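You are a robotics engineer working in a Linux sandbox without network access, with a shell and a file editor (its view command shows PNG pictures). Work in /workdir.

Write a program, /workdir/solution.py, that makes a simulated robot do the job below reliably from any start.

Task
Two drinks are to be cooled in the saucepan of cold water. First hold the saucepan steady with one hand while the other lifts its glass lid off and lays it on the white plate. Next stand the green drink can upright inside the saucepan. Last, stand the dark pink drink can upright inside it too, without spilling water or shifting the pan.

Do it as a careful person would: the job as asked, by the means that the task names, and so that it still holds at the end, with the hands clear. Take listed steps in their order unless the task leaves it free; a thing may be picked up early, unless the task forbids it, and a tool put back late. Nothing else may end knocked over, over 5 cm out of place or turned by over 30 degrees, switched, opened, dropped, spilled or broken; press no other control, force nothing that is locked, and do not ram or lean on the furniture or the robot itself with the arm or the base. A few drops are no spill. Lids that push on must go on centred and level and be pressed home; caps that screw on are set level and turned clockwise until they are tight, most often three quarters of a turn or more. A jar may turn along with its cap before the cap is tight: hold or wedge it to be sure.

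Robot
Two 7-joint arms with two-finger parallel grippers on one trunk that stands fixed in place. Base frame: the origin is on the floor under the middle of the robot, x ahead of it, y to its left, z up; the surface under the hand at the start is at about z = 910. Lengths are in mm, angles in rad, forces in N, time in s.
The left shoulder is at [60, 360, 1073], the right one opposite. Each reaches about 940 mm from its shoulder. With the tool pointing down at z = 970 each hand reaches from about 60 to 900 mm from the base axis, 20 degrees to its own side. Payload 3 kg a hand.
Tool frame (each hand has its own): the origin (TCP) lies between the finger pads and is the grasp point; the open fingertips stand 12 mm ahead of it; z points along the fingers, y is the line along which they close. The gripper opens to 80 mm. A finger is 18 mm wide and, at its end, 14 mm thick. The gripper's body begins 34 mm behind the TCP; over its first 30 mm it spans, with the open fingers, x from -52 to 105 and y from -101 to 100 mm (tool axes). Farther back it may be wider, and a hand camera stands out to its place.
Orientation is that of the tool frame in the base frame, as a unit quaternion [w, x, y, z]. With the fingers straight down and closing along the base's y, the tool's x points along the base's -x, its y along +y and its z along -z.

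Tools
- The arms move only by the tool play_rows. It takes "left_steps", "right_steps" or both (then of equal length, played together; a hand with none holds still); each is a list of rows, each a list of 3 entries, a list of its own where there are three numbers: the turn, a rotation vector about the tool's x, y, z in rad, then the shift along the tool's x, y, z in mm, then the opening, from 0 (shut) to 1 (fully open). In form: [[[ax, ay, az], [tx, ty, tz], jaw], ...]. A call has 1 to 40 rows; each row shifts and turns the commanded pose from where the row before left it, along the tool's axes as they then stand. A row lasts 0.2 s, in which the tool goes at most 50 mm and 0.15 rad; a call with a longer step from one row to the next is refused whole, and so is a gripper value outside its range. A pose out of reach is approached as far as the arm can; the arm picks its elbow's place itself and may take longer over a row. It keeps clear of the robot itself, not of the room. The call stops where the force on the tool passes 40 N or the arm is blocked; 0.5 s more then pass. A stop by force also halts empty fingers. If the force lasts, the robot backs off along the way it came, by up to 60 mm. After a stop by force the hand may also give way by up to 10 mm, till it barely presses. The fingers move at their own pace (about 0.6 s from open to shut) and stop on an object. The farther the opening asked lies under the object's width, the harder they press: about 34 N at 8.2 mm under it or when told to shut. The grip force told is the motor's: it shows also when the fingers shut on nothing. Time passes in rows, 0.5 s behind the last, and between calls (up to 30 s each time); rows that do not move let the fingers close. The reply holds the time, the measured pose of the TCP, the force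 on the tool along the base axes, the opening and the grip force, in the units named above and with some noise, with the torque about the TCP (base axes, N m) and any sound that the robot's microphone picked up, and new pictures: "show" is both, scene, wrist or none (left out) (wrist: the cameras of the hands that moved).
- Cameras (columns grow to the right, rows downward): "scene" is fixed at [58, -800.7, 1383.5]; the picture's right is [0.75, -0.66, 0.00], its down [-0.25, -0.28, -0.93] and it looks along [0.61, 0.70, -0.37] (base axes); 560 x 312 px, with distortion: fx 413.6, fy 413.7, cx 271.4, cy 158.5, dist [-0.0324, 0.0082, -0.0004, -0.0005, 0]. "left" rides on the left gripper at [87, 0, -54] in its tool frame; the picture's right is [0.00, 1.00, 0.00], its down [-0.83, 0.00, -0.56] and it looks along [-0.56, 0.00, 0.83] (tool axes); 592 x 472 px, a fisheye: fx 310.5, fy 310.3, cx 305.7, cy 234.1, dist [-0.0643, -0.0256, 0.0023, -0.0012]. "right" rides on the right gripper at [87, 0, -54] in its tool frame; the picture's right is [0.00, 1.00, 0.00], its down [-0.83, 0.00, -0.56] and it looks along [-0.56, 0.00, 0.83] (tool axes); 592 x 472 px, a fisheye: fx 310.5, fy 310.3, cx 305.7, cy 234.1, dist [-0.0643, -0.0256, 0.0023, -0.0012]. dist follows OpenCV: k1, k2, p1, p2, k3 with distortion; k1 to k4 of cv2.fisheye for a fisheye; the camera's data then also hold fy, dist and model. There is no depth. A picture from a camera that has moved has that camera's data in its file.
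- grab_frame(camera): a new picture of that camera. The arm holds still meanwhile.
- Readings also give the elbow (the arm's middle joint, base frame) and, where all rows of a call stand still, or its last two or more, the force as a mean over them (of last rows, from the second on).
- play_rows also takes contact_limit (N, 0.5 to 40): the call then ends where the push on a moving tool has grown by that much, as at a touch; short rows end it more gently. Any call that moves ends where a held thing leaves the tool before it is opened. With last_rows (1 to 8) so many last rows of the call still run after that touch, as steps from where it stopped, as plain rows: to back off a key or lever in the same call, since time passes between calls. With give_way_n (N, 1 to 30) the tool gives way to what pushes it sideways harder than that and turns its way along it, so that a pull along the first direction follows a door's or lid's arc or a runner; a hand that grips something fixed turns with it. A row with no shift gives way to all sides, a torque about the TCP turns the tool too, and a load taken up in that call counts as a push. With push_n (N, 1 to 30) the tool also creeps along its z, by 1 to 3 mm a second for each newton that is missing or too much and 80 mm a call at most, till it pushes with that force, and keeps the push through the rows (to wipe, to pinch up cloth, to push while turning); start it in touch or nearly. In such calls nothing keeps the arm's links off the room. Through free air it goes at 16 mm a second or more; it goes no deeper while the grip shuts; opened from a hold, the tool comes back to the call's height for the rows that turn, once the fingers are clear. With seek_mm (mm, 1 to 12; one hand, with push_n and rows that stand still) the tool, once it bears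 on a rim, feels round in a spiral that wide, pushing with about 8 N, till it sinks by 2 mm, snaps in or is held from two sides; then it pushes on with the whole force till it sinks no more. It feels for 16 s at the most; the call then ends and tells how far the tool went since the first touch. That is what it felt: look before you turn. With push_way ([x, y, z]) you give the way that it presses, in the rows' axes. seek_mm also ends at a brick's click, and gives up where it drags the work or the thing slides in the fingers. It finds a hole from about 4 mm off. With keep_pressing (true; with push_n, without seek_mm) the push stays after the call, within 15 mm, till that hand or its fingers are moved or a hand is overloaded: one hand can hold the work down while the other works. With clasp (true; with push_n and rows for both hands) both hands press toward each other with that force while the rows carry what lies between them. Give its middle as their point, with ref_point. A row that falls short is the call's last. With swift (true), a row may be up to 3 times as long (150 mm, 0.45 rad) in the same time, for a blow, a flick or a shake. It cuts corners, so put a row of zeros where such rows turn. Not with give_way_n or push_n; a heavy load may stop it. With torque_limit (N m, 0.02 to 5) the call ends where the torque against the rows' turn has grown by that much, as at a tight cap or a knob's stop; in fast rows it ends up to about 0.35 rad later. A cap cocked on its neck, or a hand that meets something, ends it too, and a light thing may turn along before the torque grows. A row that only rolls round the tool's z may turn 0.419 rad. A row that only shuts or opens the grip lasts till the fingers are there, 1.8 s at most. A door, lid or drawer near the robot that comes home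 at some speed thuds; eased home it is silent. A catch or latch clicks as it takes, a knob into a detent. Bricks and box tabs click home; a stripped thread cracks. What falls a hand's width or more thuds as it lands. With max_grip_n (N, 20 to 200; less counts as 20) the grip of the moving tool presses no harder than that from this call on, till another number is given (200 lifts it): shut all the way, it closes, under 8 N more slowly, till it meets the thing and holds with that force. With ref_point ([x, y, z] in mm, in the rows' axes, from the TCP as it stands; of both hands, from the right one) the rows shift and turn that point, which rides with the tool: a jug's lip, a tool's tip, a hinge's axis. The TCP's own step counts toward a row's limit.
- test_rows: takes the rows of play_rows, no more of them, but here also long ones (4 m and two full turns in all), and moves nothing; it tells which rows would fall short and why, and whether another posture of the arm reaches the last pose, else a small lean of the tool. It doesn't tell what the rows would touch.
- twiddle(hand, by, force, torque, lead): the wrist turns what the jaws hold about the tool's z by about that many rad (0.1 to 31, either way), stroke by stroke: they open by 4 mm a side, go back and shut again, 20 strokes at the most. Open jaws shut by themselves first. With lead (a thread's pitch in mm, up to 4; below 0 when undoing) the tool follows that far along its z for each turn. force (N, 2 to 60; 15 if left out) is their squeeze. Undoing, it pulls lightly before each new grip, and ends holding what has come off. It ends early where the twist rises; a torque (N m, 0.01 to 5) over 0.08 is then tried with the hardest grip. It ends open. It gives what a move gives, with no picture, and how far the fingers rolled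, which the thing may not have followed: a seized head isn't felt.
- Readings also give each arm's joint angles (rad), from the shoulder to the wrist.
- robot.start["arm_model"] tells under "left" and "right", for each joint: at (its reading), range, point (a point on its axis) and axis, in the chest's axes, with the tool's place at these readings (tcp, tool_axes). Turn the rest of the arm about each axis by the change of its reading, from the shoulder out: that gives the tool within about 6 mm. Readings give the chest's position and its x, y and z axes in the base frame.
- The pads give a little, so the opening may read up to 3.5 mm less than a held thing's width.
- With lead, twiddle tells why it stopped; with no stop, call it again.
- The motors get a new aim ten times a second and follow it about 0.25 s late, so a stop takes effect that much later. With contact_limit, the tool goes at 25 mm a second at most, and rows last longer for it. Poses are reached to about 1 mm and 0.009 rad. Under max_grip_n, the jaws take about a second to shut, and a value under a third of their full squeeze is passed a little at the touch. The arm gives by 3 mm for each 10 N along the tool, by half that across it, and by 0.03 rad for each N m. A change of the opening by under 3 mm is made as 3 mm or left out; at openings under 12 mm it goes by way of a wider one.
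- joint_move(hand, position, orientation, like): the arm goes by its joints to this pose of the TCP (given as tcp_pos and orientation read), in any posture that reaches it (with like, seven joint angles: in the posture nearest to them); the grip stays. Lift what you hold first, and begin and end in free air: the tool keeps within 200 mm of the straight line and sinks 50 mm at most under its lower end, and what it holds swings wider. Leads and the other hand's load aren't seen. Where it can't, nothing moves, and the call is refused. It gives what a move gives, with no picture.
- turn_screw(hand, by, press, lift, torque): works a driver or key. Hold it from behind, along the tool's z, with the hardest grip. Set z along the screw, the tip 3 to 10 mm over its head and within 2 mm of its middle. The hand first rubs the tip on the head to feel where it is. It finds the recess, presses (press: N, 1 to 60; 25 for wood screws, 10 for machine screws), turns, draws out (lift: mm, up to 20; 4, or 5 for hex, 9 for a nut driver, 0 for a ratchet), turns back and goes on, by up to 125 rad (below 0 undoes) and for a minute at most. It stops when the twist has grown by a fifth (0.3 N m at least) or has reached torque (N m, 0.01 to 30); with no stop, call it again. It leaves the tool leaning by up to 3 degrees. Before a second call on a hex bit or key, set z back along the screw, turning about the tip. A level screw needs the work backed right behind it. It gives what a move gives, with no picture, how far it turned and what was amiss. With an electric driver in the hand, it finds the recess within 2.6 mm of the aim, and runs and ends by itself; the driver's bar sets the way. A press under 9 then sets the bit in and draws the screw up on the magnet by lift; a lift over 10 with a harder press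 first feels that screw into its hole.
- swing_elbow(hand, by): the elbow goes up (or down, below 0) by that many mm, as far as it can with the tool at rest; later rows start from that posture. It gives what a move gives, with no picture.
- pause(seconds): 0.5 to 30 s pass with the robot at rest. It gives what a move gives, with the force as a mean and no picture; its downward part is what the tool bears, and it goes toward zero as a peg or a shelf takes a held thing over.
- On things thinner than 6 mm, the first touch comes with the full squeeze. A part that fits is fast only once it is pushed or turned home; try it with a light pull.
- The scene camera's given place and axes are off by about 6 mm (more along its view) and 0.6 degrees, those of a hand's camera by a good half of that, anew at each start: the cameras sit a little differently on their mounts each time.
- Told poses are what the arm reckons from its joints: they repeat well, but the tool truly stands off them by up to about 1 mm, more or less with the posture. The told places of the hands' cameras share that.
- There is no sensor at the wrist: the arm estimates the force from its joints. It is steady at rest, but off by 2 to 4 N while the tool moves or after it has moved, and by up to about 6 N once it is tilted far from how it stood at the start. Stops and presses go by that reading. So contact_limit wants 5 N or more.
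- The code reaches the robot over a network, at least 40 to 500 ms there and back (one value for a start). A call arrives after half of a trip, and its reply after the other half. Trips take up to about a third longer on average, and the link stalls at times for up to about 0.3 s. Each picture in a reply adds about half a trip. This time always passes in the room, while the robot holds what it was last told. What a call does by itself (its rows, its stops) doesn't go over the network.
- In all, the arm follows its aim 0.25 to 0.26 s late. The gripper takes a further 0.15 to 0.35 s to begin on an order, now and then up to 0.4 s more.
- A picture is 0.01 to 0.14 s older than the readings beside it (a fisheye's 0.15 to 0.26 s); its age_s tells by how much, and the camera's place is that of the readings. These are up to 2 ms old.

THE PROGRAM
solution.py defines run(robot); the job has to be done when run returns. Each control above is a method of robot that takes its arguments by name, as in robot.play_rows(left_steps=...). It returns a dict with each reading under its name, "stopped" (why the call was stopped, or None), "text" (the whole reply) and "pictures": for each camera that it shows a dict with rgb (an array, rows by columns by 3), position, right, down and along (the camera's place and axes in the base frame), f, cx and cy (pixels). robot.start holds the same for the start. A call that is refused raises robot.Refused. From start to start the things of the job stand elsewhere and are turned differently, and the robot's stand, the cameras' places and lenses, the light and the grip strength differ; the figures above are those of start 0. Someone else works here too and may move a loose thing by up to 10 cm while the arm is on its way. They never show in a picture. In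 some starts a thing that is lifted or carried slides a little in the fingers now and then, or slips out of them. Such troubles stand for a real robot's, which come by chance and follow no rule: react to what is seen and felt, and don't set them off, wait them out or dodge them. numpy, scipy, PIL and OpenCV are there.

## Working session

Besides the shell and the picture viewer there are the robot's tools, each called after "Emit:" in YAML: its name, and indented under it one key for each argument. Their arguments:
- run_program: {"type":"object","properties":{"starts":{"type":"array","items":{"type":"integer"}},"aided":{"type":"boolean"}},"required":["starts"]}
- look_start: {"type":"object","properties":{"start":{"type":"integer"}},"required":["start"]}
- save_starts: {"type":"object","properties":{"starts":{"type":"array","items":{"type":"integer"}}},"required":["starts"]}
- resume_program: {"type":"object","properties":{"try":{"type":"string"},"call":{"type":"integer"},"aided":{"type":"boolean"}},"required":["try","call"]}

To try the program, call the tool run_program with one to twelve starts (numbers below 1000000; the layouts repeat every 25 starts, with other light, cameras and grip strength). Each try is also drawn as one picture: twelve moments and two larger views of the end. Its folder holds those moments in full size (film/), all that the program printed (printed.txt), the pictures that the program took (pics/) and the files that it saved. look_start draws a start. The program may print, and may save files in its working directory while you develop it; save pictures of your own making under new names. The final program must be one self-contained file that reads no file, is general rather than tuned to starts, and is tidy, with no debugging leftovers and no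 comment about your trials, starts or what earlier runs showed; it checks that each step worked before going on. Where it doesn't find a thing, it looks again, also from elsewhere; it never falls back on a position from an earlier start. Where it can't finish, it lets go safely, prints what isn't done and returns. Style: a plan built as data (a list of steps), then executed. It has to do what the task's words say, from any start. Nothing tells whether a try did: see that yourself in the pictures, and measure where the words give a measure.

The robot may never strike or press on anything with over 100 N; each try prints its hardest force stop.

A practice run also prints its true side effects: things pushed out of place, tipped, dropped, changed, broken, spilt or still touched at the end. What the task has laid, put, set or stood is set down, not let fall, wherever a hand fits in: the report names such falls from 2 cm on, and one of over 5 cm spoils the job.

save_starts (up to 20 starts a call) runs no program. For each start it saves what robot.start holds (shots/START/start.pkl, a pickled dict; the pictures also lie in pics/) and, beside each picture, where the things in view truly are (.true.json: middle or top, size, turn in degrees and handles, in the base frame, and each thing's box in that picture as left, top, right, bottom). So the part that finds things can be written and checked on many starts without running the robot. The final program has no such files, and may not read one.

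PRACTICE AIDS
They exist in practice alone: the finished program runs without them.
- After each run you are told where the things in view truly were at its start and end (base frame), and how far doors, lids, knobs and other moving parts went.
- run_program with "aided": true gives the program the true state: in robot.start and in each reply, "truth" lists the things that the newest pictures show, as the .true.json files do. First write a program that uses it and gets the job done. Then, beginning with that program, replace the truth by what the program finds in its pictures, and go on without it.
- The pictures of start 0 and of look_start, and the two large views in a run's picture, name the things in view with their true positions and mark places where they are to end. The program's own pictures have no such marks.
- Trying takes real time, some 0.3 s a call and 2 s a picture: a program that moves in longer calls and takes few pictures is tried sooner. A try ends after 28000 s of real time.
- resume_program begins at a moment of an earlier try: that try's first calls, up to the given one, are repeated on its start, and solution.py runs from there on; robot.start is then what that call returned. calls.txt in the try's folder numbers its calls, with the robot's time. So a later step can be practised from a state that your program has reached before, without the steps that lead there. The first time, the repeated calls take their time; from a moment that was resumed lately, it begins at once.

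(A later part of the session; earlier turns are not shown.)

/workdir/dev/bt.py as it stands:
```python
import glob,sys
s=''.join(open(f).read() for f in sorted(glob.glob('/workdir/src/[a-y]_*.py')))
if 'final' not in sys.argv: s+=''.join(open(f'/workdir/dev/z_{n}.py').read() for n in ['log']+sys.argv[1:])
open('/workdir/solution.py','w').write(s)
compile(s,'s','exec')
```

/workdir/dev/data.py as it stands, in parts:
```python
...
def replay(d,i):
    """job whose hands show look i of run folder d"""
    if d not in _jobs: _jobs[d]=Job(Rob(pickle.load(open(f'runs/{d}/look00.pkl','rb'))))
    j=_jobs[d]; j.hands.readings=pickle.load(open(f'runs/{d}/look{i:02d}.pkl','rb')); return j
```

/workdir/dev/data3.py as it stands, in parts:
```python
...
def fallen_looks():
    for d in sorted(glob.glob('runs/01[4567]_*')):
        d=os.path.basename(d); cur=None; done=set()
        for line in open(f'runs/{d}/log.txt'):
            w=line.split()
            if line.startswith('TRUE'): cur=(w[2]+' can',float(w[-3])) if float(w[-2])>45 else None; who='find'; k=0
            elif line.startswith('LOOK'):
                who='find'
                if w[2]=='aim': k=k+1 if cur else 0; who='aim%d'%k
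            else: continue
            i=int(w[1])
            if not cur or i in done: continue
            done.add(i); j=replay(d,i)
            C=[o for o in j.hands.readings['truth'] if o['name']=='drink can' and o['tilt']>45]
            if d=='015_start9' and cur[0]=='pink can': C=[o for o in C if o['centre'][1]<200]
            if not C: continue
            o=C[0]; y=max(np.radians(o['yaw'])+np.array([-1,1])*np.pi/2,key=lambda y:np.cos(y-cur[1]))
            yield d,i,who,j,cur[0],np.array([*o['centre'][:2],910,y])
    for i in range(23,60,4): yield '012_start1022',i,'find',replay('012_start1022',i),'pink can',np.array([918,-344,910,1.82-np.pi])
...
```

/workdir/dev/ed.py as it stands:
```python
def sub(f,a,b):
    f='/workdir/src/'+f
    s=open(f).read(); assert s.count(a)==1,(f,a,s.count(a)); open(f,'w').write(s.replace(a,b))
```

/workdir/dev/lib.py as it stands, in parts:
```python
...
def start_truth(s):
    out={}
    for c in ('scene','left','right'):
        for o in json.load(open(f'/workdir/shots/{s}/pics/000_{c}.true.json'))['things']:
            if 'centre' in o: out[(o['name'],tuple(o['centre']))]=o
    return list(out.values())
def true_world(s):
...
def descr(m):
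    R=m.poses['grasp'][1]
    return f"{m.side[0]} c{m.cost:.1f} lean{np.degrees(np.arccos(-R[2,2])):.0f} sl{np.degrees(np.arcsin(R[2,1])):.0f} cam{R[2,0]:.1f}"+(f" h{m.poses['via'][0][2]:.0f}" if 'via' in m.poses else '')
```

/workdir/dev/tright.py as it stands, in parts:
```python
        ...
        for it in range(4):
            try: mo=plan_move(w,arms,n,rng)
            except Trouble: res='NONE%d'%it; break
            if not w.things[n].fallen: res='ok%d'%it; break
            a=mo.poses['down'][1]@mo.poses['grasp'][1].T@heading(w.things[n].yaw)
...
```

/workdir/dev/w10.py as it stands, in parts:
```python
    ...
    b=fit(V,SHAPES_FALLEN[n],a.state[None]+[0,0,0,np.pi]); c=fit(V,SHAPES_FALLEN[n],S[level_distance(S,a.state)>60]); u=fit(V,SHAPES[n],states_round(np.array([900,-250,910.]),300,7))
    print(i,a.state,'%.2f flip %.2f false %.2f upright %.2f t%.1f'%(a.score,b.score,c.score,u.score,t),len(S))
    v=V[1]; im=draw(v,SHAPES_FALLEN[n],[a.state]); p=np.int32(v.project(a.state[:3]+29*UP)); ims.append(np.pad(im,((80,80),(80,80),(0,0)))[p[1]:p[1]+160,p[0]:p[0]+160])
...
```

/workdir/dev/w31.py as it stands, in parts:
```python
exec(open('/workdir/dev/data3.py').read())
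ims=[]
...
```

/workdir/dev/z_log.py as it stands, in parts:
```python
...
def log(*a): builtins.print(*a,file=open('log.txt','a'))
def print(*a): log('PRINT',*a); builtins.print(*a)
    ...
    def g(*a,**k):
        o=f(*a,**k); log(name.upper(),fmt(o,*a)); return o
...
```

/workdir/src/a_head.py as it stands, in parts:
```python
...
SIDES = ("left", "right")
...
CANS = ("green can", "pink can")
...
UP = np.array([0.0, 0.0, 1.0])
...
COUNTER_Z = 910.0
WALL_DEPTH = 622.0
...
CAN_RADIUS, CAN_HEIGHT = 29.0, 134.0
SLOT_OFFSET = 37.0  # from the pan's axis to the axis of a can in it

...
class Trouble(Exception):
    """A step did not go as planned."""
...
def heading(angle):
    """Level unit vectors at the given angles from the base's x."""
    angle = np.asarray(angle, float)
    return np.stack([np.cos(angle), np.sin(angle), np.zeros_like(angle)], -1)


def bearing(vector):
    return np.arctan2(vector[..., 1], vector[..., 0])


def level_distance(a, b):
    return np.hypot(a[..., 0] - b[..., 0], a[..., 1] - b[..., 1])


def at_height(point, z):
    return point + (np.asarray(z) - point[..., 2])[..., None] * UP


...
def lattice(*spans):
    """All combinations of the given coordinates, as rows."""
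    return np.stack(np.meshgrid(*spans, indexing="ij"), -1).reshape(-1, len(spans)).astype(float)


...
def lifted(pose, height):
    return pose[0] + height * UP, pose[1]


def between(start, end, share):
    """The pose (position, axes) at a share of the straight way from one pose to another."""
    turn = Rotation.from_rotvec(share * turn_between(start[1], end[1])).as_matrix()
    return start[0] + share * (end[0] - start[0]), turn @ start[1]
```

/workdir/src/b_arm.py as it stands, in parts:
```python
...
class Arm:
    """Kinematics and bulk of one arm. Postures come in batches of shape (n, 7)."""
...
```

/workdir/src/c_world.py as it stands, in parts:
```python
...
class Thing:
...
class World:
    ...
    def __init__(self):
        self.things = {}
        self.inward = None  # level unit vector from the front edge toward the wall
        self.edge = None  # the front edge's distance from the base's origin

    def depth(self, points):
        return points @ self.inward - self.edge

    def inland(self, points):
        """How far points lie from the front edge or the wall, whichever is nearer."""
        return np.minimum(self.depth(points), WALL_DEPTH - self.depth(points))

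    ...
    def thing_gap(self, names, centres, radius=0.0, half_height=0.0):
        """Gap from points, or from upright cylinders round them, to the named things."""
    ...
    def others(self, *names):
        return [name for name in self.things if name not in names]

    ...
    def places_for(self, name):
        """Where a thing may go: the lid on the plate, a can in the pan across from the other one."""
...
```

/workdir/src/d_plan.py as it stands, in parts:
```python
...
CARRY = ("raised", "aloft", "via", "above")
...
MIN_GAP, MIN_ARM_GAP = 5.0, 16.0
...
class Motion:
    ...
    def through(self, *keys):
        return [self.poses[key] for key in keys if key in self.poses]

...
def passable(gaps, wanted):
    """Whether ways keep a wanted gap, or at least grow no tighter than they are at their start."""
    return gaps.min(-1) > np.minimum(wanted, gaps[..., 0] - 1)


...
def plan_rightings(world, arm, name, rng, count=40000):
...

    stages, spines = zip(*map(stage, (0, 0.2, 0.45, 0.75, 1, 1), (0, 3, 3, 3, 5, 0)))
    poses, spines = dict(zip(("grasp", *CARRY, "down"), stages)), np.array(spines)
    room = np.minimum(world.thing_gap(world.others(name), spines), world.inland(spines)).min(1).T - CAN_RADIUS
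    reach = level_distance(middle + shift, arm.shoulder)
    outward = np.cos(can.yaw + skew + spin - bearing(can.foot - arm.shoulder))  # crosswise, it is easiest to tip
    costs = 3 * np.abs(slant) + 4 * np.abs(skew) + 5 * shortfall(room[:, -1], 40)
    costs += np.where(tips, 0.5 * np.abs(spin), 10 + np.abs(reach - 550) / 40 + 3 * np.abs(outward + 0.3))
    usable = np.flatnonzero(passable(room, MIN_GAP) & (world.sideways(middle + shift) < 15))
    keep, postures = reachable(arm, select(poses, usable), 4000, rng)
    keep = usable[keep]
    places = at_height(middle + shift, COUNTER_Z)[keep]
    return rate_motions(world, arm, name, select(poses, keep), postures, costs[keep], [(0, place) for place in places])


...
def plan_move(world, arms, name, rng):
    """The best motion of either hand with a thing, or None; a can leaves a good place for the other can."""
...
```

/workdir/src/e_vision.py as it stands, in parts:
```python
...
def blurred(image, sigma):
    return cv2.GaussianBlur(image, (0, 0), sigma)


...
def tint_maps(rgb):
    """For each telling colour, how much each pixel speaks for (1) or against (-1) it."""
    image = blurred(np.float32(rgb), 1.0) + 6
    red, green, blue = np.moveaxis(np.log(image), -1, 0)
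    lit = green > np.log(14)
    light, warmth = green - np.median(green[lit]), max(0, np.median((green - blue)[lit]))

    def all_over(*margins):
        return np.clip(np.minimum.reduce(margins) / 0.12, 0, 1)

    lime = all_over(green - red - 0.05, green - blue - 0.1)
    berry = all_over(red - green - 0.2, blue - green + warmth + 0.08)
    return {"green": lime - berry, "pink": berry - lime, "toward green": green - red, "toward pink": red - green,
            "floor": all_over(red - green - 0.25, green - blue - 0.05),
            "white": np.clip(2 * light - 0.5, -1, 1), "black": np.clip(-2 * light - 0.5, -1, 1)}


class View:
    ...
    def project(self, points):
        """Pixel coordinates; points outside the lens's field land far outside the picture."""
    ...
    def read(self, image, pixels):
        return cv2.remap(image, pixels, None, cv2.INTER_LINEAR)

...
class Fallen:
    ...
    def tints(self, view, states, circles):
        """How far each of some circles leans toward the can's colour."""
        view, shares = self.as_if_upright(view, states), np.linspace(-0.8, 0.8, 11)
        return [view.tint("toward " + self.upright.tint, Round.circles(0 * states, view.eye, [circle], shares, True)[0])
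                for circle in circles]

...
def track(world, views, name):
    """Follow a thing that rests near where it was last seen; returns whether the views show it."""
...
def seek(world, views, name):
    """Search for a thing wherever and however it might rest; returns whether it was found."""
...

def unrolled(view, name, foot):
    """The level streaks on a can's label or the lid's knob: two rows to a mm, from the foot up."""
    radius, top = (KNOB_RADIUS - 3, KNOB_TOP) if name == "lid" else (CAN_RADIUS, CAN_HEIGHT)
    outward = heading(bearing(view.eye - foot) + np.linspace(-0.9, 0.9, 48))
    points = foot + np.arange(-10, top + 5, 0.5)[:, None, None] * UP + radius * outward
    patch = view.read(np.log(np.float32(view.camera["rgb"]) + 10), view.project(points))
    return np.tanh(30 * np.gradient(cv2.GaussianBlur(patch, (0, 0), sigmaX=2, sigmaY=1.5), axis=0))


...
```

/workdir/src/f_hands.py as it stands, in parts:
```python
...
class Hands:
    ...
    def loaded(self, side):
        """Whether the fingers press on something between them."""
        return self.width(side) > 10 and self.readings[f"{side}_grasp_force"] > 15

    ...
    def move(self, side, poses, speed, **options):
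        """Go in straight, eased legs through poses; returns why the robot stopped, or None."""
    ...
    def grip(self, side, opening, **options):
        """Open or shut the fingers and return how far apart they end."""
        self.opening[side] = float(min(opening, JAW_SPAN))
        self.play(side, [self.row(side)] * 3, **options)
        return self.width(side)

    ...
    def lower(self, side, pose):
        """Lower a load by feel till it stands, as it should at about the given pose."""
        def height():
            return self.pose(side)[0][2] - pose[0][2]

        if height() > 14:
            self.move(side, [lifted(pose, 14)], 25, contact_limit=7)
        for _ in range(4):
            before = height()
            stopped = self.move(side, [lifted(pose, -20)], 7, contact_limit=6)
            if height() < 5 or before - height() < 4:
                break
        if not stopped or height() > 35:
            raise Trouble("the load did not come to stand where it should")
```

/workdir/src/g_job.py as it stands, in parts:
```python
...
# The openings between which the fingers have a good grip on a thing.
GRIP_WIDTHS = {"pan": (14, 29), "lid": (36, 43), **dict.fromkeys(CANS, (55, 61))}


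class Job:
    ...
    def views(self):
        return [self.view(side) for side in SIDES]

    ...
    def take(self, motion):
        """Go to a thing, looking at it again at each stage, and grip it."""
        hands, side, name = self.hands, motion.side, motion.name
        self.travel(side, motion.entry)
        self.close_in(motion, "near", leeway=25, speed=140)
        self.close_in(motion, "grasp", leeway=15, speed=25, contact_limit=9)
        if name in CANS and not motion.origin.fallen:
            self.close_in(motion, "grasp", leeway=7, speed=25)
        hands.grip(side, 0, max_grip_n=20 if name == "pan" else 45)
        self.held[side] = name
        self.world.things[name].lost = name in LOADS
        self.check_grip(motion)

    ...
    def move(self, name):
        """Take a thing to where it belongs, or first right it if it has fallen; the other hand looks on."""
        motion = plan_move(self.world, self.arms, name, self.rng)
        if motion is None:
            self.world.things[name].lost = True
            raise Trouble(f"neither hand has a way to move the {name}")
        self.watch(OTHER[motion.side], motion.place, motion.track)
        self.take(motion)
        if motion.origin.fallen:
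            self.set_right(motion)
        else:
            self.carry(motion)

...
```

```bash
cd /workdir && cp -r src src_018 && python3 - <<'E'
import sys; sys.path.insert(0,'dev')
from ed import sub
sub('g_job.py','''GRIP_WIDTHS = {"pan": (14, 29), "lid": (36, 43), **dict.fromkeys(CANS, (55, 61))}
''','''GRIP_WIDTHS = {"pan": (14, 29), "lid": (36, 43), **dict.fromkeys(CANS, (55, 61))}
SQUEEZE = 5.5  # so far under those they press fully, yet don't pinch the rim of a can that has slid
''')
sub('g_job.py','''hands.grip(side, 0, max_grip_n''','''hands.grip(side, GRIP_WIDTHS[name][0] - SQUEEZE, max_grip_n''')
sub('f_hands.py','''        if height() > 14:
            self.move(side, [lifted(pose, 14)], 25, contact_limit=7)
        for _ in range(4):
            before = height()
            stopped = self.move(side, [lifted(pose, -20)], 7, contact_limit=6)
''','''        def sink(to, speed, limit):
            if not self.loaded(side):
                raise Trouble(f"the load has left the {side} hand")
            return self.move(side, [lifted(pose, to)], speed, contact_limit=limit)

        if height() > 14:
            sink(14, 25, 7)
        for _ in range(4):
            before = height()
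            stopped = sink(-20, 7, 6)
''')
s=open('dev/tright.py').read()
s=s.replace('''            try: mo=plan_move(w,arms,n,rng)
            except Trouble: res='NONE%d'%it; break
''','''            mo=plan_move(w,arms,n,rng)
            if mo is None: res='NONE%d'%it; break
''')
open('dev/tright.py','w').write(s)
E
export OMP_NUM_THREADS=1; (timeout 560 python3 dev/tright.py 0 1 2 3 4 5 6 7 8 9 10 11 12 > /tmp/r0.txt &  timeout 560 python3 dev/tright.py 13 14 15 16 17 18 19 20 21 22 23 24 > /tmp/r1.txt; wait); cat /tmp/r0.txt /tmp/r1.txt
```

```text
 0 | d751 a27 w289 c17 c1 ok2 | d671 a164 w359 c2 ok1 | d819 a17 w217 c17 c2 ok2 23s
 1 | d898 a21 w72 c19 c15 c3 ok3 | d798 a-178 w186 c4 ok1 | d786 a137 w189 c3 ok1 23s
 2 | d678 a-110 w212 c2 ok1 | d650 a-168 w226 c3 ok1 | d711 a-137 w188 c2 ok1 14s
 3 | d612 a-133 w345 c5 ok1 | d655 a-6 w312 c15 c1 ok2 | d610 a84 w340 c3 ok1 18s
 4 | d741 a-170 w291 c2 ok1 | d746 a-122 w281 c2 ok1 | d810 a132 w190 c4 ok1 18s
 5 | d870 a84 w147 c17 c1 ok2 | d863 a-98 w128 c22 c3 ok2 | d868 a-55 w128 c18 c2 ok2 26s
 6 | d745 a-0 w209 c14 c2 ok2 | d771 a-58 w182 c14 c2 ok2 | d730 a41 w257 c3 ok1 27s
 7 | d844 a-105 w143 c19 c2 ok2 | d800 a174 w190 c16 c1 ok2 | d896 a-19 w93 c19 c5 ok2 19s
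 8 | d834 a-68 w102 c17 c3 ok2 | d850 a85 w126 c21 c4 ok2 | d878 a-36 w77 c21 c17 c2 ok3 21s
 9 | d846 a152 w180 c6 ok1 | d816 a117 w204 c3 ok1 | d765 a148 w254 c4 ok1 12s
10 | d818 a-178 w154 c15 c1 ok2 | d817 a-104 w177 c3 ok1 | d818 a82 w138 c17 c2 ok2 22s
11 | d671 a-148 w282 c4 ok1 | d693 a170 w282 c3 ok1 | d695 a-172 w268 c4 ok1 13s
12 | d910 a-65 w156 NONE0 | d816 a-94 w220 c24 c21 c18 c20 many | d856 a82 w178 NONE0 10s
Counter({'ok1': 19, 'ok2': 15, 'ok3': 2, 'NONE0': 2, 'many': 1})
13 | d767 a102 w363 c2 ok1 | d831 a-110 w276 c18 c4 ok2 | d802 a18 w291 NONE0 16s
14 | d841 a110 w101 c16 c1 ok2 | d744 a121 w196 c1 ok1 | d780 a83 w167 c3 ok1 15s
15 | d874 a59 w72 NONE0 | d748 a-171 w191 c13 c3 ok2 | d846 a71 w93 NONE0 11s
16 | d589 a46 w236 c12 c1 ok2 | d635 a-25 w230 c3 ok1 | d508 a160 w322 c1 ok1 22s
17 | d789 a148 w261 c4 ok1 | d785 a-22 w271 c16 c2 ok2 | d817 a61 w219 c18 c3 ok2 21s
18 | d898 a-53 w121 c19 c3 ok2 | d754 a-166 w256 c15 c2 ok2 | d860 a28 w194 c19 c4 ok2 21s
19 | d761 a172 w172 c2 ok1 | d769 a71 w167 c3 ok1 | d713 a118 w227 c1 ok1 19s
20 | d843 a-86 w128 NONE0 | d829 a-0 w128 c15 c4 ok2 | d699 a-153 w235 c2 ok1 13s
21 | d879 a119 w93 NONE0 | d809 a-123 w196 c3 ok1 | d853 a-5 w145 c17 c2 ok2 18s
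22 | d819 a-54 w167 c17 c5 ok2 | d907 a48 w81 c21 c15 c17 c19 many | d822 a114 w180 c4 ok1 20s
23 | d812 a57 w140 c17 c2 ok2 | d698 a-150 w247 c17 c3 ok2 | d800 a-116 w140 c16 c4 ok2 20s
24 | d856 a-41 w179 c19 c2 ok2 | d905 a19 w115 c19 c14 c1 ok3 | d885 a150 w129 c21 c2 ok2 31s
Counter({'ok2': 17, 'ok1': 12, 'NONE0': 5, 'many': 1, 'ok3': 1})
```

```bash
cd /workdir && cat dev/data2.py | head -30; cat > dev/w32.py <<'E'
exec(open('/workdir/dev/data3.py').read())
# tablets: peak value at the true tablets and strongest false peak, on looks of unaided runs
for d in sorted(glob.glob('runs/01[28]_*')):
    d=os.path.basename(d); s=int(d.split('start')[1])%25
    tabs=np.array([o['centre'] for o in start_truth(s) if 'tablet' in o['name']],float)
    st,w=true_world(s); c=at_height(w.things['pink can'].foot,924)
    looks=[int(l.split()[1]) for l in open(f'runs/{d}/log.txt') if l.startswith('LOOK') and ' aim' in l]
    i=looks[7] if len(looks)>7 else looks[-1]
    j=replay(d,i); sp=np.arange(-300,300,3); P=(c+lattice(sp,sp,[0])).reshape(200,200,3); m=''
    for v in j.views():
        L=np.log(blurred(np.float32(v.camera['rgb']),1)+6); Y=np.minimum(L[...,0],L[...,1])-L[...,2]
        y=cv2.remap(Y,v.project(P),None,cv2.INTER_LINEAR,borderMode=cv2.BORDER_REPLICATE); g=(blurred(y,2.5)-blurred(y,9))*v.read(v.free,v.project(P))*(w.inland(P)>15)
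        near=[level_distance(P,t)<25 for t in tabs]
        m+=' | '+' '.join('%.2f'%(g[n].max() if n.any() else -1) for n in near)+' false %.2f'%(g[~np.any(near+[P[...,0]<-1e3],0)].max())
    print(d,len(tabs),m)
E
OMP_NUM_THREADS=1 python3 dev/w32.py
```

```text
exec(open('/workdir/dev/data.py').read())
import re,os
def looks(d):
    """(index, caller, job, true things, held, load balls) for each look of an aided run"""
    T={}; seen=set()
    for line in open(f'runs/{d}/log.txt'):
        if not line.startswith('LOOK'): continue
        i=int(line.split()[1]); who=line.split()[2]
        if i in seen: continue
        seen.add(i)
        est={n:np.array([float(x) for x in re.search(n[:3]+r'\((-?\d+),(-?\d+)',line.lower()).groups()]+[910.]) for n in CANS}
        j=replay(d,i); r=j.hands.readings
        if not T: truths=[pickle.load(open(f'runs/{d}/look{k:02d}.pkl','rb')).get('truth') or [] for k in range(i)]
        else: truths=[]
        for o in sum(truths,[])+list(r.get('truth') or []):
            if 'foot_top_z' not in o: continue
            p=np.array([*o['centre'][:2],o['foot_top_z'][0]]); y=np.radians(o['yaw'])
            if o['name']=='saucepan lid': T['lid']=Thing(p)
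            if o['name']=='saucepan': T['pan']=Thing(p-83*heading(y),y)
            if o['name']=='greasy plate': T['plate']=Thing(p)
            if o['name']=='drink can':
                T[min(CANS,key=lambda n:level_distance(est[n],p)) if p[2]<925 else 'carried']=Thing(p)
        held={}; load=((),())
        for h in SIDES:
            w=r[h+'_width']
            if 14<w<29: held[h]='pan'
            if 36<w<43: held[h]='lid'; load=balls_of('lid',T['lid'].foot)
            if 55<w<61:
                held[h]=CANS[0] if level_distance(est[CANS[0]],T['pan'].foot)>70 else CANS[1]; load=balls_of(held[h],T['carried'].foot)
        yield i,who,j,{k:replace(v) for k,v in T.items() if k!='carried'},held,load
012_start1022 3  | 0.24 0.25 0.27 false 0.11 | 0.00 0.00 -0.00 false 0.18
012_start107020 1  | -0.00 false 0.19 | 0.32 false 0.36
012_start2023 3  | 0.23 0.27 0.25 false 0.14 | -0.00 -0.00 0.00 false 0.12
012_start218001 3  | 0.07 -0.00 0.24 false 0.14 | 0.32 0.03 0.31 false 0.17
012_start30002 3  | 0.27 -1.00 -1.00 false 0.13 | -0.00 -1.00 -1.00 false 0.15
012_start329009 3  | 0.19 0.22 0.27 false 0.24 | 0.43 0.30 0.40 false 0.17
012_start41004 0  |  false 0.29 |  false 0.08
012_start52005 3  | 0.28 0.33 0.30 false 0.16 | -0.00 -0.00 -0.00 false 0.19
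012_start63007 3  | 0.23 0.21 0.26 false 0.09 | 0.00 0.00 -0.00 false 0.13
012_start74012 3  | -0.00 0.21 0.26 false 0.08 | 0.36 0.34 0.34 false 0.23
012_start85013 3  | 0.24 0.19 0.34 false 0.11 | 0.38 0.38 0.41 false 0.19
012_start96016 3  | -1.00 0.11 0.32 false 0.17 | -1.00 -0.02 0.39 false 0.15
018_start100006 3  | 0.20 0.24 0.35 false 0.17 | 0.39 0.35 0.42 false 0.34
018_start110012 3  | 0.18 0.24 0.20 false 0.24 | -0.00 -0.00 -0.00 false 0.42
018_start120014 2  | 0.19 0.22 false 0.36 | -0.00 0.00 false 0.13
018_start130020 1  | 0.00 false 0.16 | 0.38 false 0.35
018_start140024 3  | -1.00 -1.00 0.27 false 0.13 | -1.00 -1.00 -0.00 false 0.14
018_start150016 3  | -1.00 0.22 0.33 false 0.23 | -1.00 -0.00 0.35 false 0.13
018_start160004 0  |  false 0.30 |  false 0.42
018_start170002 3  | -0.00 -1.00 -1.00 false 0.20 | 0.37 -1.00 -1.00 false 0.17
018_start180007 3  | 0.24 0.26 0.26 false 0.13 | 0.00 0.00 -0.00 false 0.13
018_start190008 3  | 0.28 0.27 0.32 false 0.18 | -0.00 -0.00 -0.00 false 0.15
018_start200015 3  | 0.25 0.27 0.31 false 0.17 | 0.00 -0.00 0.00 false 0.20
018_start210022 3  | 0.17 0.16 0.26 false 0.08 | 0.00 0.00 0.00 false 0.16
```

```bash
cd /workdir && python3 - <<'E'
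import sys; sys.path.insert(0,'dev')
from ed import sub
sub('a_head.py','''SLOT_OFFSET = 37.0''','''TABLET_RADIUS, TABLET_HEIGHT = 22.0, 14.0  # dishwasher tablets lie about and are to stay
SLOT_OFFSET = 37.0''')
sub('c_world.py','''        self.things = {}
        self.inward''','''        self.things = {}
        self.tablets = ()  # the places of those that lie near the thing in hand
        self.inward''')
sub('e_vision.py','''            "floor": all_over(red - green - 0.25, green - blue - 0.05),
''','''            "toward yellow": np.minimum(red, green) - blue - warmth,
            "floor": all_over(red - green - 0.25, green - blue - 0.05),
''')
sub('e_vision.py','''def unrolled(view, name, foot):''','''def find_tablets(views, point):
    """The places of the small yellow patches that views show on the counter round a point."""
    span = np.arange(-300, 300, 3)
    spots = (at_height(point, COUNTER_Z + TABLET_HEIGHT) + lattice(span, span, [0])).reshape(len(span), -1, 3)
    peaks = 0
    for view in views:
        yellow, seen = (view.read(image, view.project(spots)) for image in (view.tints["toward yellow"], view.free))
        peaks = np.maximum(peaks, seen * (blurred(yellow, 2.5) - blurred(yellow, 9)))
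    return spots[(peaks > 0.17) & (peaks == cv2.dilate(peaks, np.ones((7, 7))))]


def unrolled(view, name, foot):''')
sub('d_plan.py','''    usable = np.flatnonzero(passable(room, MIN_GAP)''','''    for tablet in world.tablets:
        distance = np.linalg.norm(spines - at_height(tablet, COUNTER_Z + CAN_RADIUS), axis=-1).min(1)
        costs += np.maximum(0, np.minimum(distance[0], CAN_RADIUS + TABLET_RADIUS + 8) - distance.min(0)) / 2
    usable = np.flatnonzero(passable(room, MIN_GAP)''')
sub('g_job.py','''        motion = plan_move(self.world, self.arms, name, self.rng)
''','''        self.world.tablets = find_tablets(self.views(), self.world.things[name].foot)
        motion = plan_move(self.world, self.arms, name, self.rng)
''')
E
cat > dev/w33.py <<'E'
exec(open('/workdir/dev/data3.py').read())
for d,i in (('018_start130020',22),('018_start200015',28),('018_start210022',22),('012_start1022',27)):
    j=replay(d,i); s=int(d.split('start')[1])%25; st,w=true_world(s); n='pink can'
    w.things['lid']=Thing(w.places_for('lid')[0]); w.things[CANS[0]]=Thing(w.places_for(CANS[0])[0])
    print(d,seek(w,j.views(),n),track(w,j.views(),n),w.things[n].foot,w.things[n].fallen)
    print(' true',[o['centre'][:2] for o in start_truth(s) if 'tablet' in o['name']])
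    for tabs in ((),find_tablets(j.views(),w.things[n].foot)):
        w.tablets=tabs; mo=plan_move(w,j.arms,n,np.random.default_rng(0)); print(' ',np.round(tabs)[...,:2].tolist(),mo and (descr(mo),mo.place))
E
OMP_NUM_THREADS=1 python3 dev/w33.py
```

```text
018_start130020 True True [964.67 511.13 910.  ] True
 true [[708.0, 466.0]]
  [] ('l c21.3 lean43 sl-1 cam0.7 h945', array([819.75, 530.76, 910.  ]))
  [[695.0, 271.0], [710.0, 466.0], [752.0, 424.0], [791.0, 376.0]] ('l c21.3 lean43 sl-1 cam0.7 h945', array([819.75, 530.76, 910.  ]))
018_start200015 True True [ 919.13 -136.83  910.  ] True
 true [[730.0, -291.0], [730.0, -231.0], [730.0, -171.0]]
  [] None
  [[730.0, -293.0], [730.0, -230.0]] None
018_start210022 True True [ 897.7 -341.5  910. ] True
 true [[780.0, -291.0], [780.0, -231.0], [780.0, -171.0]]
  [] ('r c21.9 lean17 sl-14 cam0.1 h946', array([ 785.88, -339.97,  910.  ]))
  [[778.0, -167.0], [781.0, -296.0]] ('r c23.5 lean26 sl-14 cam0.4 h946', array([ 892.01, -322.61,  910.  ]))
012_start1022 True True [ 913.62 -343.45  910.  ] True
 true [[780.0, -291.0], [780.0, -231.0], [780.0, -171.0]]
  [] ('r c20.3 lean24 sl-14 cam0.3 h946', array([ 774.05, -335.19,  910.  ]))
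  [[698.0, -520.0], [770.0, -505.0], [779.0, -289.0], [779.0, -229.0], [779.0, -169.0]] ('r c21.5 lean27 sl-12 cam0.4 h946', array([ 849.89, -229.25,  910.  ]))
```

```bash
cd /workdir && awk '/PRINT Trying/{f=1} f' runs/018_start130020/log.txt | grep -v travel | cut -c1-190 | head -60
```

```text
PRINT Trying to stand the pink can in the pan: the load did not come to stand where it should.
  166.6 grip r [640.8, -23.3, 1268.4] F [0.3, 0.2, 0.6] w 79.8 0.0    
  168.7 grip l [876.4, 498.0, 1003.3] F [-0.9, -0.8, -1.0] w 79.5 0.2    
  172.5 release l [787.5, 432.2, 1163.3] F [-0.4, -0.3, -1.8] w 79.5 0.0    
LOOK 21 find  lid(349,668) pla(350,667) GRE(665,197) pin(879,499) PAN(631,216,-21d)
LOOK 22 find  lid(349,668) pla(350,667) GRE(665,197) pin(879,499) PAN(632,215,-19d)
SEEK ('pink can', True, Thing(foot=array([964.3, 511.1, 910. ]), yaw=np.float64(0.1255340313994468), fallen=True, lost=False, blur=inf))
LOOK 22 find  lid(349,668) pla(350,667) GRE(665,197) PIN(964,511) PAN(632,215,-19d)
PLAN_MOVE left pink can c21.4 lean45 sl2 cam0.7
LOOK 23 aim  LID(349,668) pla(350,667) GRE(665,197) PIN(962,510) PAN(633,217,-21d)
  204.4 close_in l [866.9, 498.7, 991.9] F [-0.5, -0.6, -0.4] w 79.5 0.1    
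LOOK 24 aim  LID(349,668) pla(350,667) GRE(665,196) PIN(962,509) PAN(633,216,-21d)
  211.1 close_in l [916.5, 502.8, 941.0] F [-0.2, 0.4, -1.2] w 79.5 0.1    
  212.7 grip l [916.4, 502.9, 941.2] F [-0.3, 0.1, -1.5] w 57.6 33.0    
  217.2 set_right l [777.0, 454.4, 947.3] F [1.4, -0.4, -3.4] w 57.0 31.3    
  219.3 lower l [777.2, 454.6, 945.8] F [0.8, -1.0, -1.4] w 57.0 31.5  STOP stopped in row 7 (left hand): the force   
  220.8 grip l [777.2, 454.6, 945.7] F [0.8, -0.7, -1.5] w 80.1 0.1    
  224.8 release l [721.9, 446.0, 1164.7] F [-0.7, 0.3, -2.6] w 80.1 0.1    
LOOK 25 find  LID(349,668) pla(350,667) GRE(666,197) pin(825,463) PAN(632,216,-20d)
LOOK 26 find  LID(349,668) PLA(350,667) GRE(666,197) pin(825,463) PAN(633,216,-19d)
SEEK ('pink can', True, Thing(foot=array([837.8, 464.8, 910. ]), yaw=np.float64(0.146571154978325), fallen=True, lost=False, blur=inf))
LOOK 26 find  LID(349,668) PLA(350,667) GRE(666,197) PIN(838,465) PAN(633,216,-19d)
PLAN_MOVE left pink can c14.5 lean24 sl-2 cam0.4
LOOK 27 aim  LID(349,668) pla(350,667) GRE(665,196) PIN(833,464) PAN(633,216,-20d)
  258.1 close_in l [765.4, 452.2, 1006.3] F [-0.7, -0.4, 0.2] w 80.1 0.2    
LOOK 28 aim  LID(349,668) pla(350,667) GRE(665,197) PIN(834,465) PAN(633,218,-20d)
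  264.8 close_in l [794.3, 458.9, 943.2] F [-0.4, -0.5, -1.2] w 80.1 0.1    
  266.4 grip l [794.3, 459.1, 943.3] F [-0.3, -0.6, -1.6] w 57.9 32.7    
  271.7 set_right l [701.8, 430.7, 947.3] F [-1.2, -0.9, -3.9] w 57.3 31.8    
  273.9 lower l [701.2, 430.5, 942.8] F [0.1, 1.0, 1.0] w 57.3 31.3  STOP stopped in row 8 (left hand): the force   
  275.4 grip l [701.2, 430.6, 942.9] F [-0.4, 1.0, 0.3] w 80.1 0.1    
  279.4 release l [710.2, 399.7, 1164.8] F [-0.9, 0.9, 0.2] w 80.1 0.1    
LOOK 29 find  LID(349,668) PLA(350,667) GRE(665,197) pin(697,471) PAN(633,216,-20d)
LOOK 30 find  LID(349,668) pla(350,667) GRE(667,198) pin(697,471) PAN(633,215,-20d)
SEEK ('pink can', True, Thing(foot=array([693.2, 471.1, 910. ]), yaw=np.float64(1.7413888448345238), fallen=True, lost=False, blur=inf))
LOOK 30 find  LID(349,668) pla(350,667) GRE(667,198) PIN(693,471) PAN(633,215,-20d)
PLAN_MOVE left pink can c1.8 lean25 sl-2 cam0.4
LOOK 31 aim  LID(349,668) PLA(350,667) GRE(667,198) PIN(691,472) PAN(633,215,-20d)
  307.3 close_in l [675.9, 541.3, 1006.2] F [0.6, 1.1, -2.0] w 80.1 0.0    
LOOK 32 aim  LID(349,668) PLA(350,667) GRE(667,198) PIN(691,472) PAN(633,215,-20d)
  313.4 close_in l [683.1, 512.9, 942.2] F [-0.1, 1.5, -1.3] w 80.1 0.0    
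  315.5 grip l [683.1, 512.8, 942.4] F [-0.1, 2.2, -1.6] w 57.6 33.0    
  320.7 set_right l [686.6, 481.5, 1022.8] F [-0.2, -1.7, -3.3] w 57.3 32.2    
  322.4 lower l [686.4, 481.7, 1021.2] F [0.1, -1.5, -2.9] w 57.3 31.9  STOP stopped in row 5 (left hand): the force   
  324.0 grip l [686.4, 481.8, 1021.3] F [0.3, -1.0, 0.7] w 80.1 0.1    
  327.1 release l [641.5, 424.5, 1165.1] F [0.7, -1.3, 0.2] w 80.1 0.1    
LOOK 33 find  lid(349,668) pla(350,667) GRE(665,196) pin(692,484) PAN(632,216,-20d)
LOOK 34 find  LID(349,668) PLA(350,667) GRE(666,199) pin(692,484) PAN(633,215,-19d)
SEEK ('pink can', True, Thing(foot=array([693.2, 490.2, 910. ]), yaw=np.float64(0.0), fallen=False, lost=False, blur=inf))
LOOK 34 find  LID(349,668) PLA(350,667) GRE(666,199) PIN(693,490) PAN(633,215,-19d)
PLAN_MOVE left pink can c1.3 lean21 sl0 cam-0.4
LOOK 35 aim  LID(349,668) pla(350,667) GRE(665,196) PIN(694,490) PAN(632,218,-20d)
  352.5 close_in l [668.5, 483.2, 1086.0] F [0.7, -0.2, -0.6] w 80.1 0.1    
LOOK 36 aim  LID(349,668) PLA(350,667) GRE(665,196) PIN(694,490) PAN(631,218,-22d)
  357.6 close_in l [692.1, 489.3, 1020.9] F [0.5, -1.0, -1.3] w 80.1 0.0    
LOOK 37 aim  LID(349,668) pla(350,667) GRE(665,196) PIN(693,490) PAN(632,217,-21d)
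  359.7 close_in l [691.2, 489.1, 1020.3] F [-0.4, -0.9, -1.2] w 80.1 0.1    
  361.4 grip l [691.3, 489.0, 1020.2] F [-0.6, -1.4, -0.9] w 57.3 32.5    
  364.1 carry l [691.1, 490.3, 1048.7] F [0.6, -0.7, -5.4] w 57.3 33.1    
SLIDE_BETWEEN 0.0
```

```bash
cd /workdir && cat > dev/tright.py <<'E'
exec(open('/workdir/dev/lib.py').read())
from collections import Counter as C
tot=C()
for s in map(int,sys.argv[1:]):
    st,w=true_world(s); arms={h:Arm(h,st) for h in SIDES}; rng=np.random.default_rng(s); m=f'{s:2d}'; t=time.time()
    tabs=np.array([o['centre'] for o in start_truth(s) if 'tablet' in o['name']]+[[752,424,917],[791,376,917]]*(s==20),float).reshape(-1,3); w.tablets=tabs
    w.things['lid']=Thing(w.places_for('lid')[0]); w.things[CANS[0]]=Thing(w.places_for(CANS[0])[0]); n=CANS[1]; f=w.things[n].foot
    sh=min((a.shoulder for a in arms.values()),key=lambda p:level_distance(p,f)); r2=np.random.default_rng(s)
    for k in range(3):
        while True:
            y=r2.uniform(-np.pi,np.pi); c=f+30*heading(bearing(sh-f))+r2.uniform(-20,100)*heading(y)+r2.normal(0,30)*heading(y+1.57)
            sp=c+29*UP+np.array([-40,0,40])[:,None]*heading(y)
            if w.thing_gap(w.others(n),sp).min()>29 and w.depth(sp).max()<WALL_DEPTH-29 and w.depth(sp).min()>20 and all(level_distance(sp,t).min()>42 for t in tabs): break
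        w.things[n]=Thing(c,y,True); m+=f' | d{level_distance(c,sh):.0f} a{np.degrees((y-bearing(c-sh)+np.pi)%(2*np.pi)-np.pi):.0f} w{WALL_DEPTH-w.depth(c):.0f} '; res='many'; near=999
        for it in range(5):
            mo=plan_move(w,arms,n,rng)
            if mo is None: res='NONE%d'%it; break
            if not w.things[n].fallen: res='ok%d'%it; break
            g=mo.poses['grasp']; loc=(w.things[n].foot+29*UP+np.linspace(-45,45,7)[:,None]*heading(w.things[n].yaw)-g[0])@g[1]; P=mo.through('grasp',*CARRY,'down')
            for A,B in zip(P,P[1:]):
                for u in np.linspace(0,1,5):
                    p,R=between(A,B,u); near=min([near]+[np.linalg.norm(p+loc@R.T-at_height(t,939),axis=1).min() for t in tabs])
            a=mo.poses['down'][1]@mo.poses['grasp'][1].T@heading(w.things[n].yaw)
            w.things[n]=Thing(mo.place,bearing(a),a[2]<0.5); m+=f'c{mo.cost:.0f} '
        res+='HIT'*bool(near<40); m+=res+(' t%.0f'%near if near<50 else ''); tot[res]+=1
    print(m,'%.0fs'%(time.time()-t),flush=True)
print(tot)
E
cat > dev/mc.sh <<'E'
export OMP_NUM_THREADS=1; (timeout 560 python3 dev/tright.py 0 1 2 3 4 5 6 7 8 9 10 11 12 > /tmp/r0.txt &  timeout 560 python3 dev/tright.py 13 14 15 16 17 18 19 20 21 22 23 24 > /tmp/r1.txt; wait); cat /tmp/r0.txt /tmp/r1.txt | grep -E "NONE|many|HIT|Counter|Error"
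E
sh dev/mc.sh
```

```text
 7 | d844 a-105 w143 c21 c3 ok2 | d896 a-19 w93 c21 c22 c23 c5 ok4 | d874 a-93 w111 NONE0 13s
12 | d910 a-65 w156 NONE0 | d816 a-94 w220 c24 c21 c18 c20 NONE4 | d856 a82 w178 c26 NONE1 14s
Counter({'ok1': 19, 'ok2': 12, 'ok3': 3, 'NONE0': 2, 'ok4': 1, 'NONE4': 1, 'NONE1': 1})
13 | d767 a102 w363 c2 ok1 | d831 a-110 w276 c18 c4 ok2 | d802 a18 w291 NONE0 18s
15 | d874 a59 w72 NONE0 | d846 a71 w93 NONE0 | d749 a134 w187 c2 ok1 t44 7s
18 | d898 a-53 w121 c20 c14 c12 c12 c12 many t50 | d860 a28 w194 c20 c14 c4 ok3 | d841 a-153 w177 c21 c15 c1 ok3 46s
20 | d843 a-86 w128 NONE0 | d829 a-0 w128 c18 c14 c3 ok3 | d852 a-27 w114 c22 c14 c3 ok3 18s
21 | d879 a119 w93 NONE0 | d809 a-123 w196 c3 ok1 | d853 a-5 w145 c17 c2 ok2 16s
22 | d819 a-54 w167 c20 c24 c24 c7 ok4 t42 | d907 a48 w81 c23 c21 c34 c5 ok4HIT t30 | d822 a114 w180 c4 ok1 21s
Counter({'ok1': 12, 'ok2': 11, 'NONE0': 5, 'ok3': 5, 'many': 1, 'ok4': 1, 'ok4HIT': 1})
```

```bash
cd /workdir && python3 dev/bt.py && wc -l solution.py
```

```text
1594 solution.py
```

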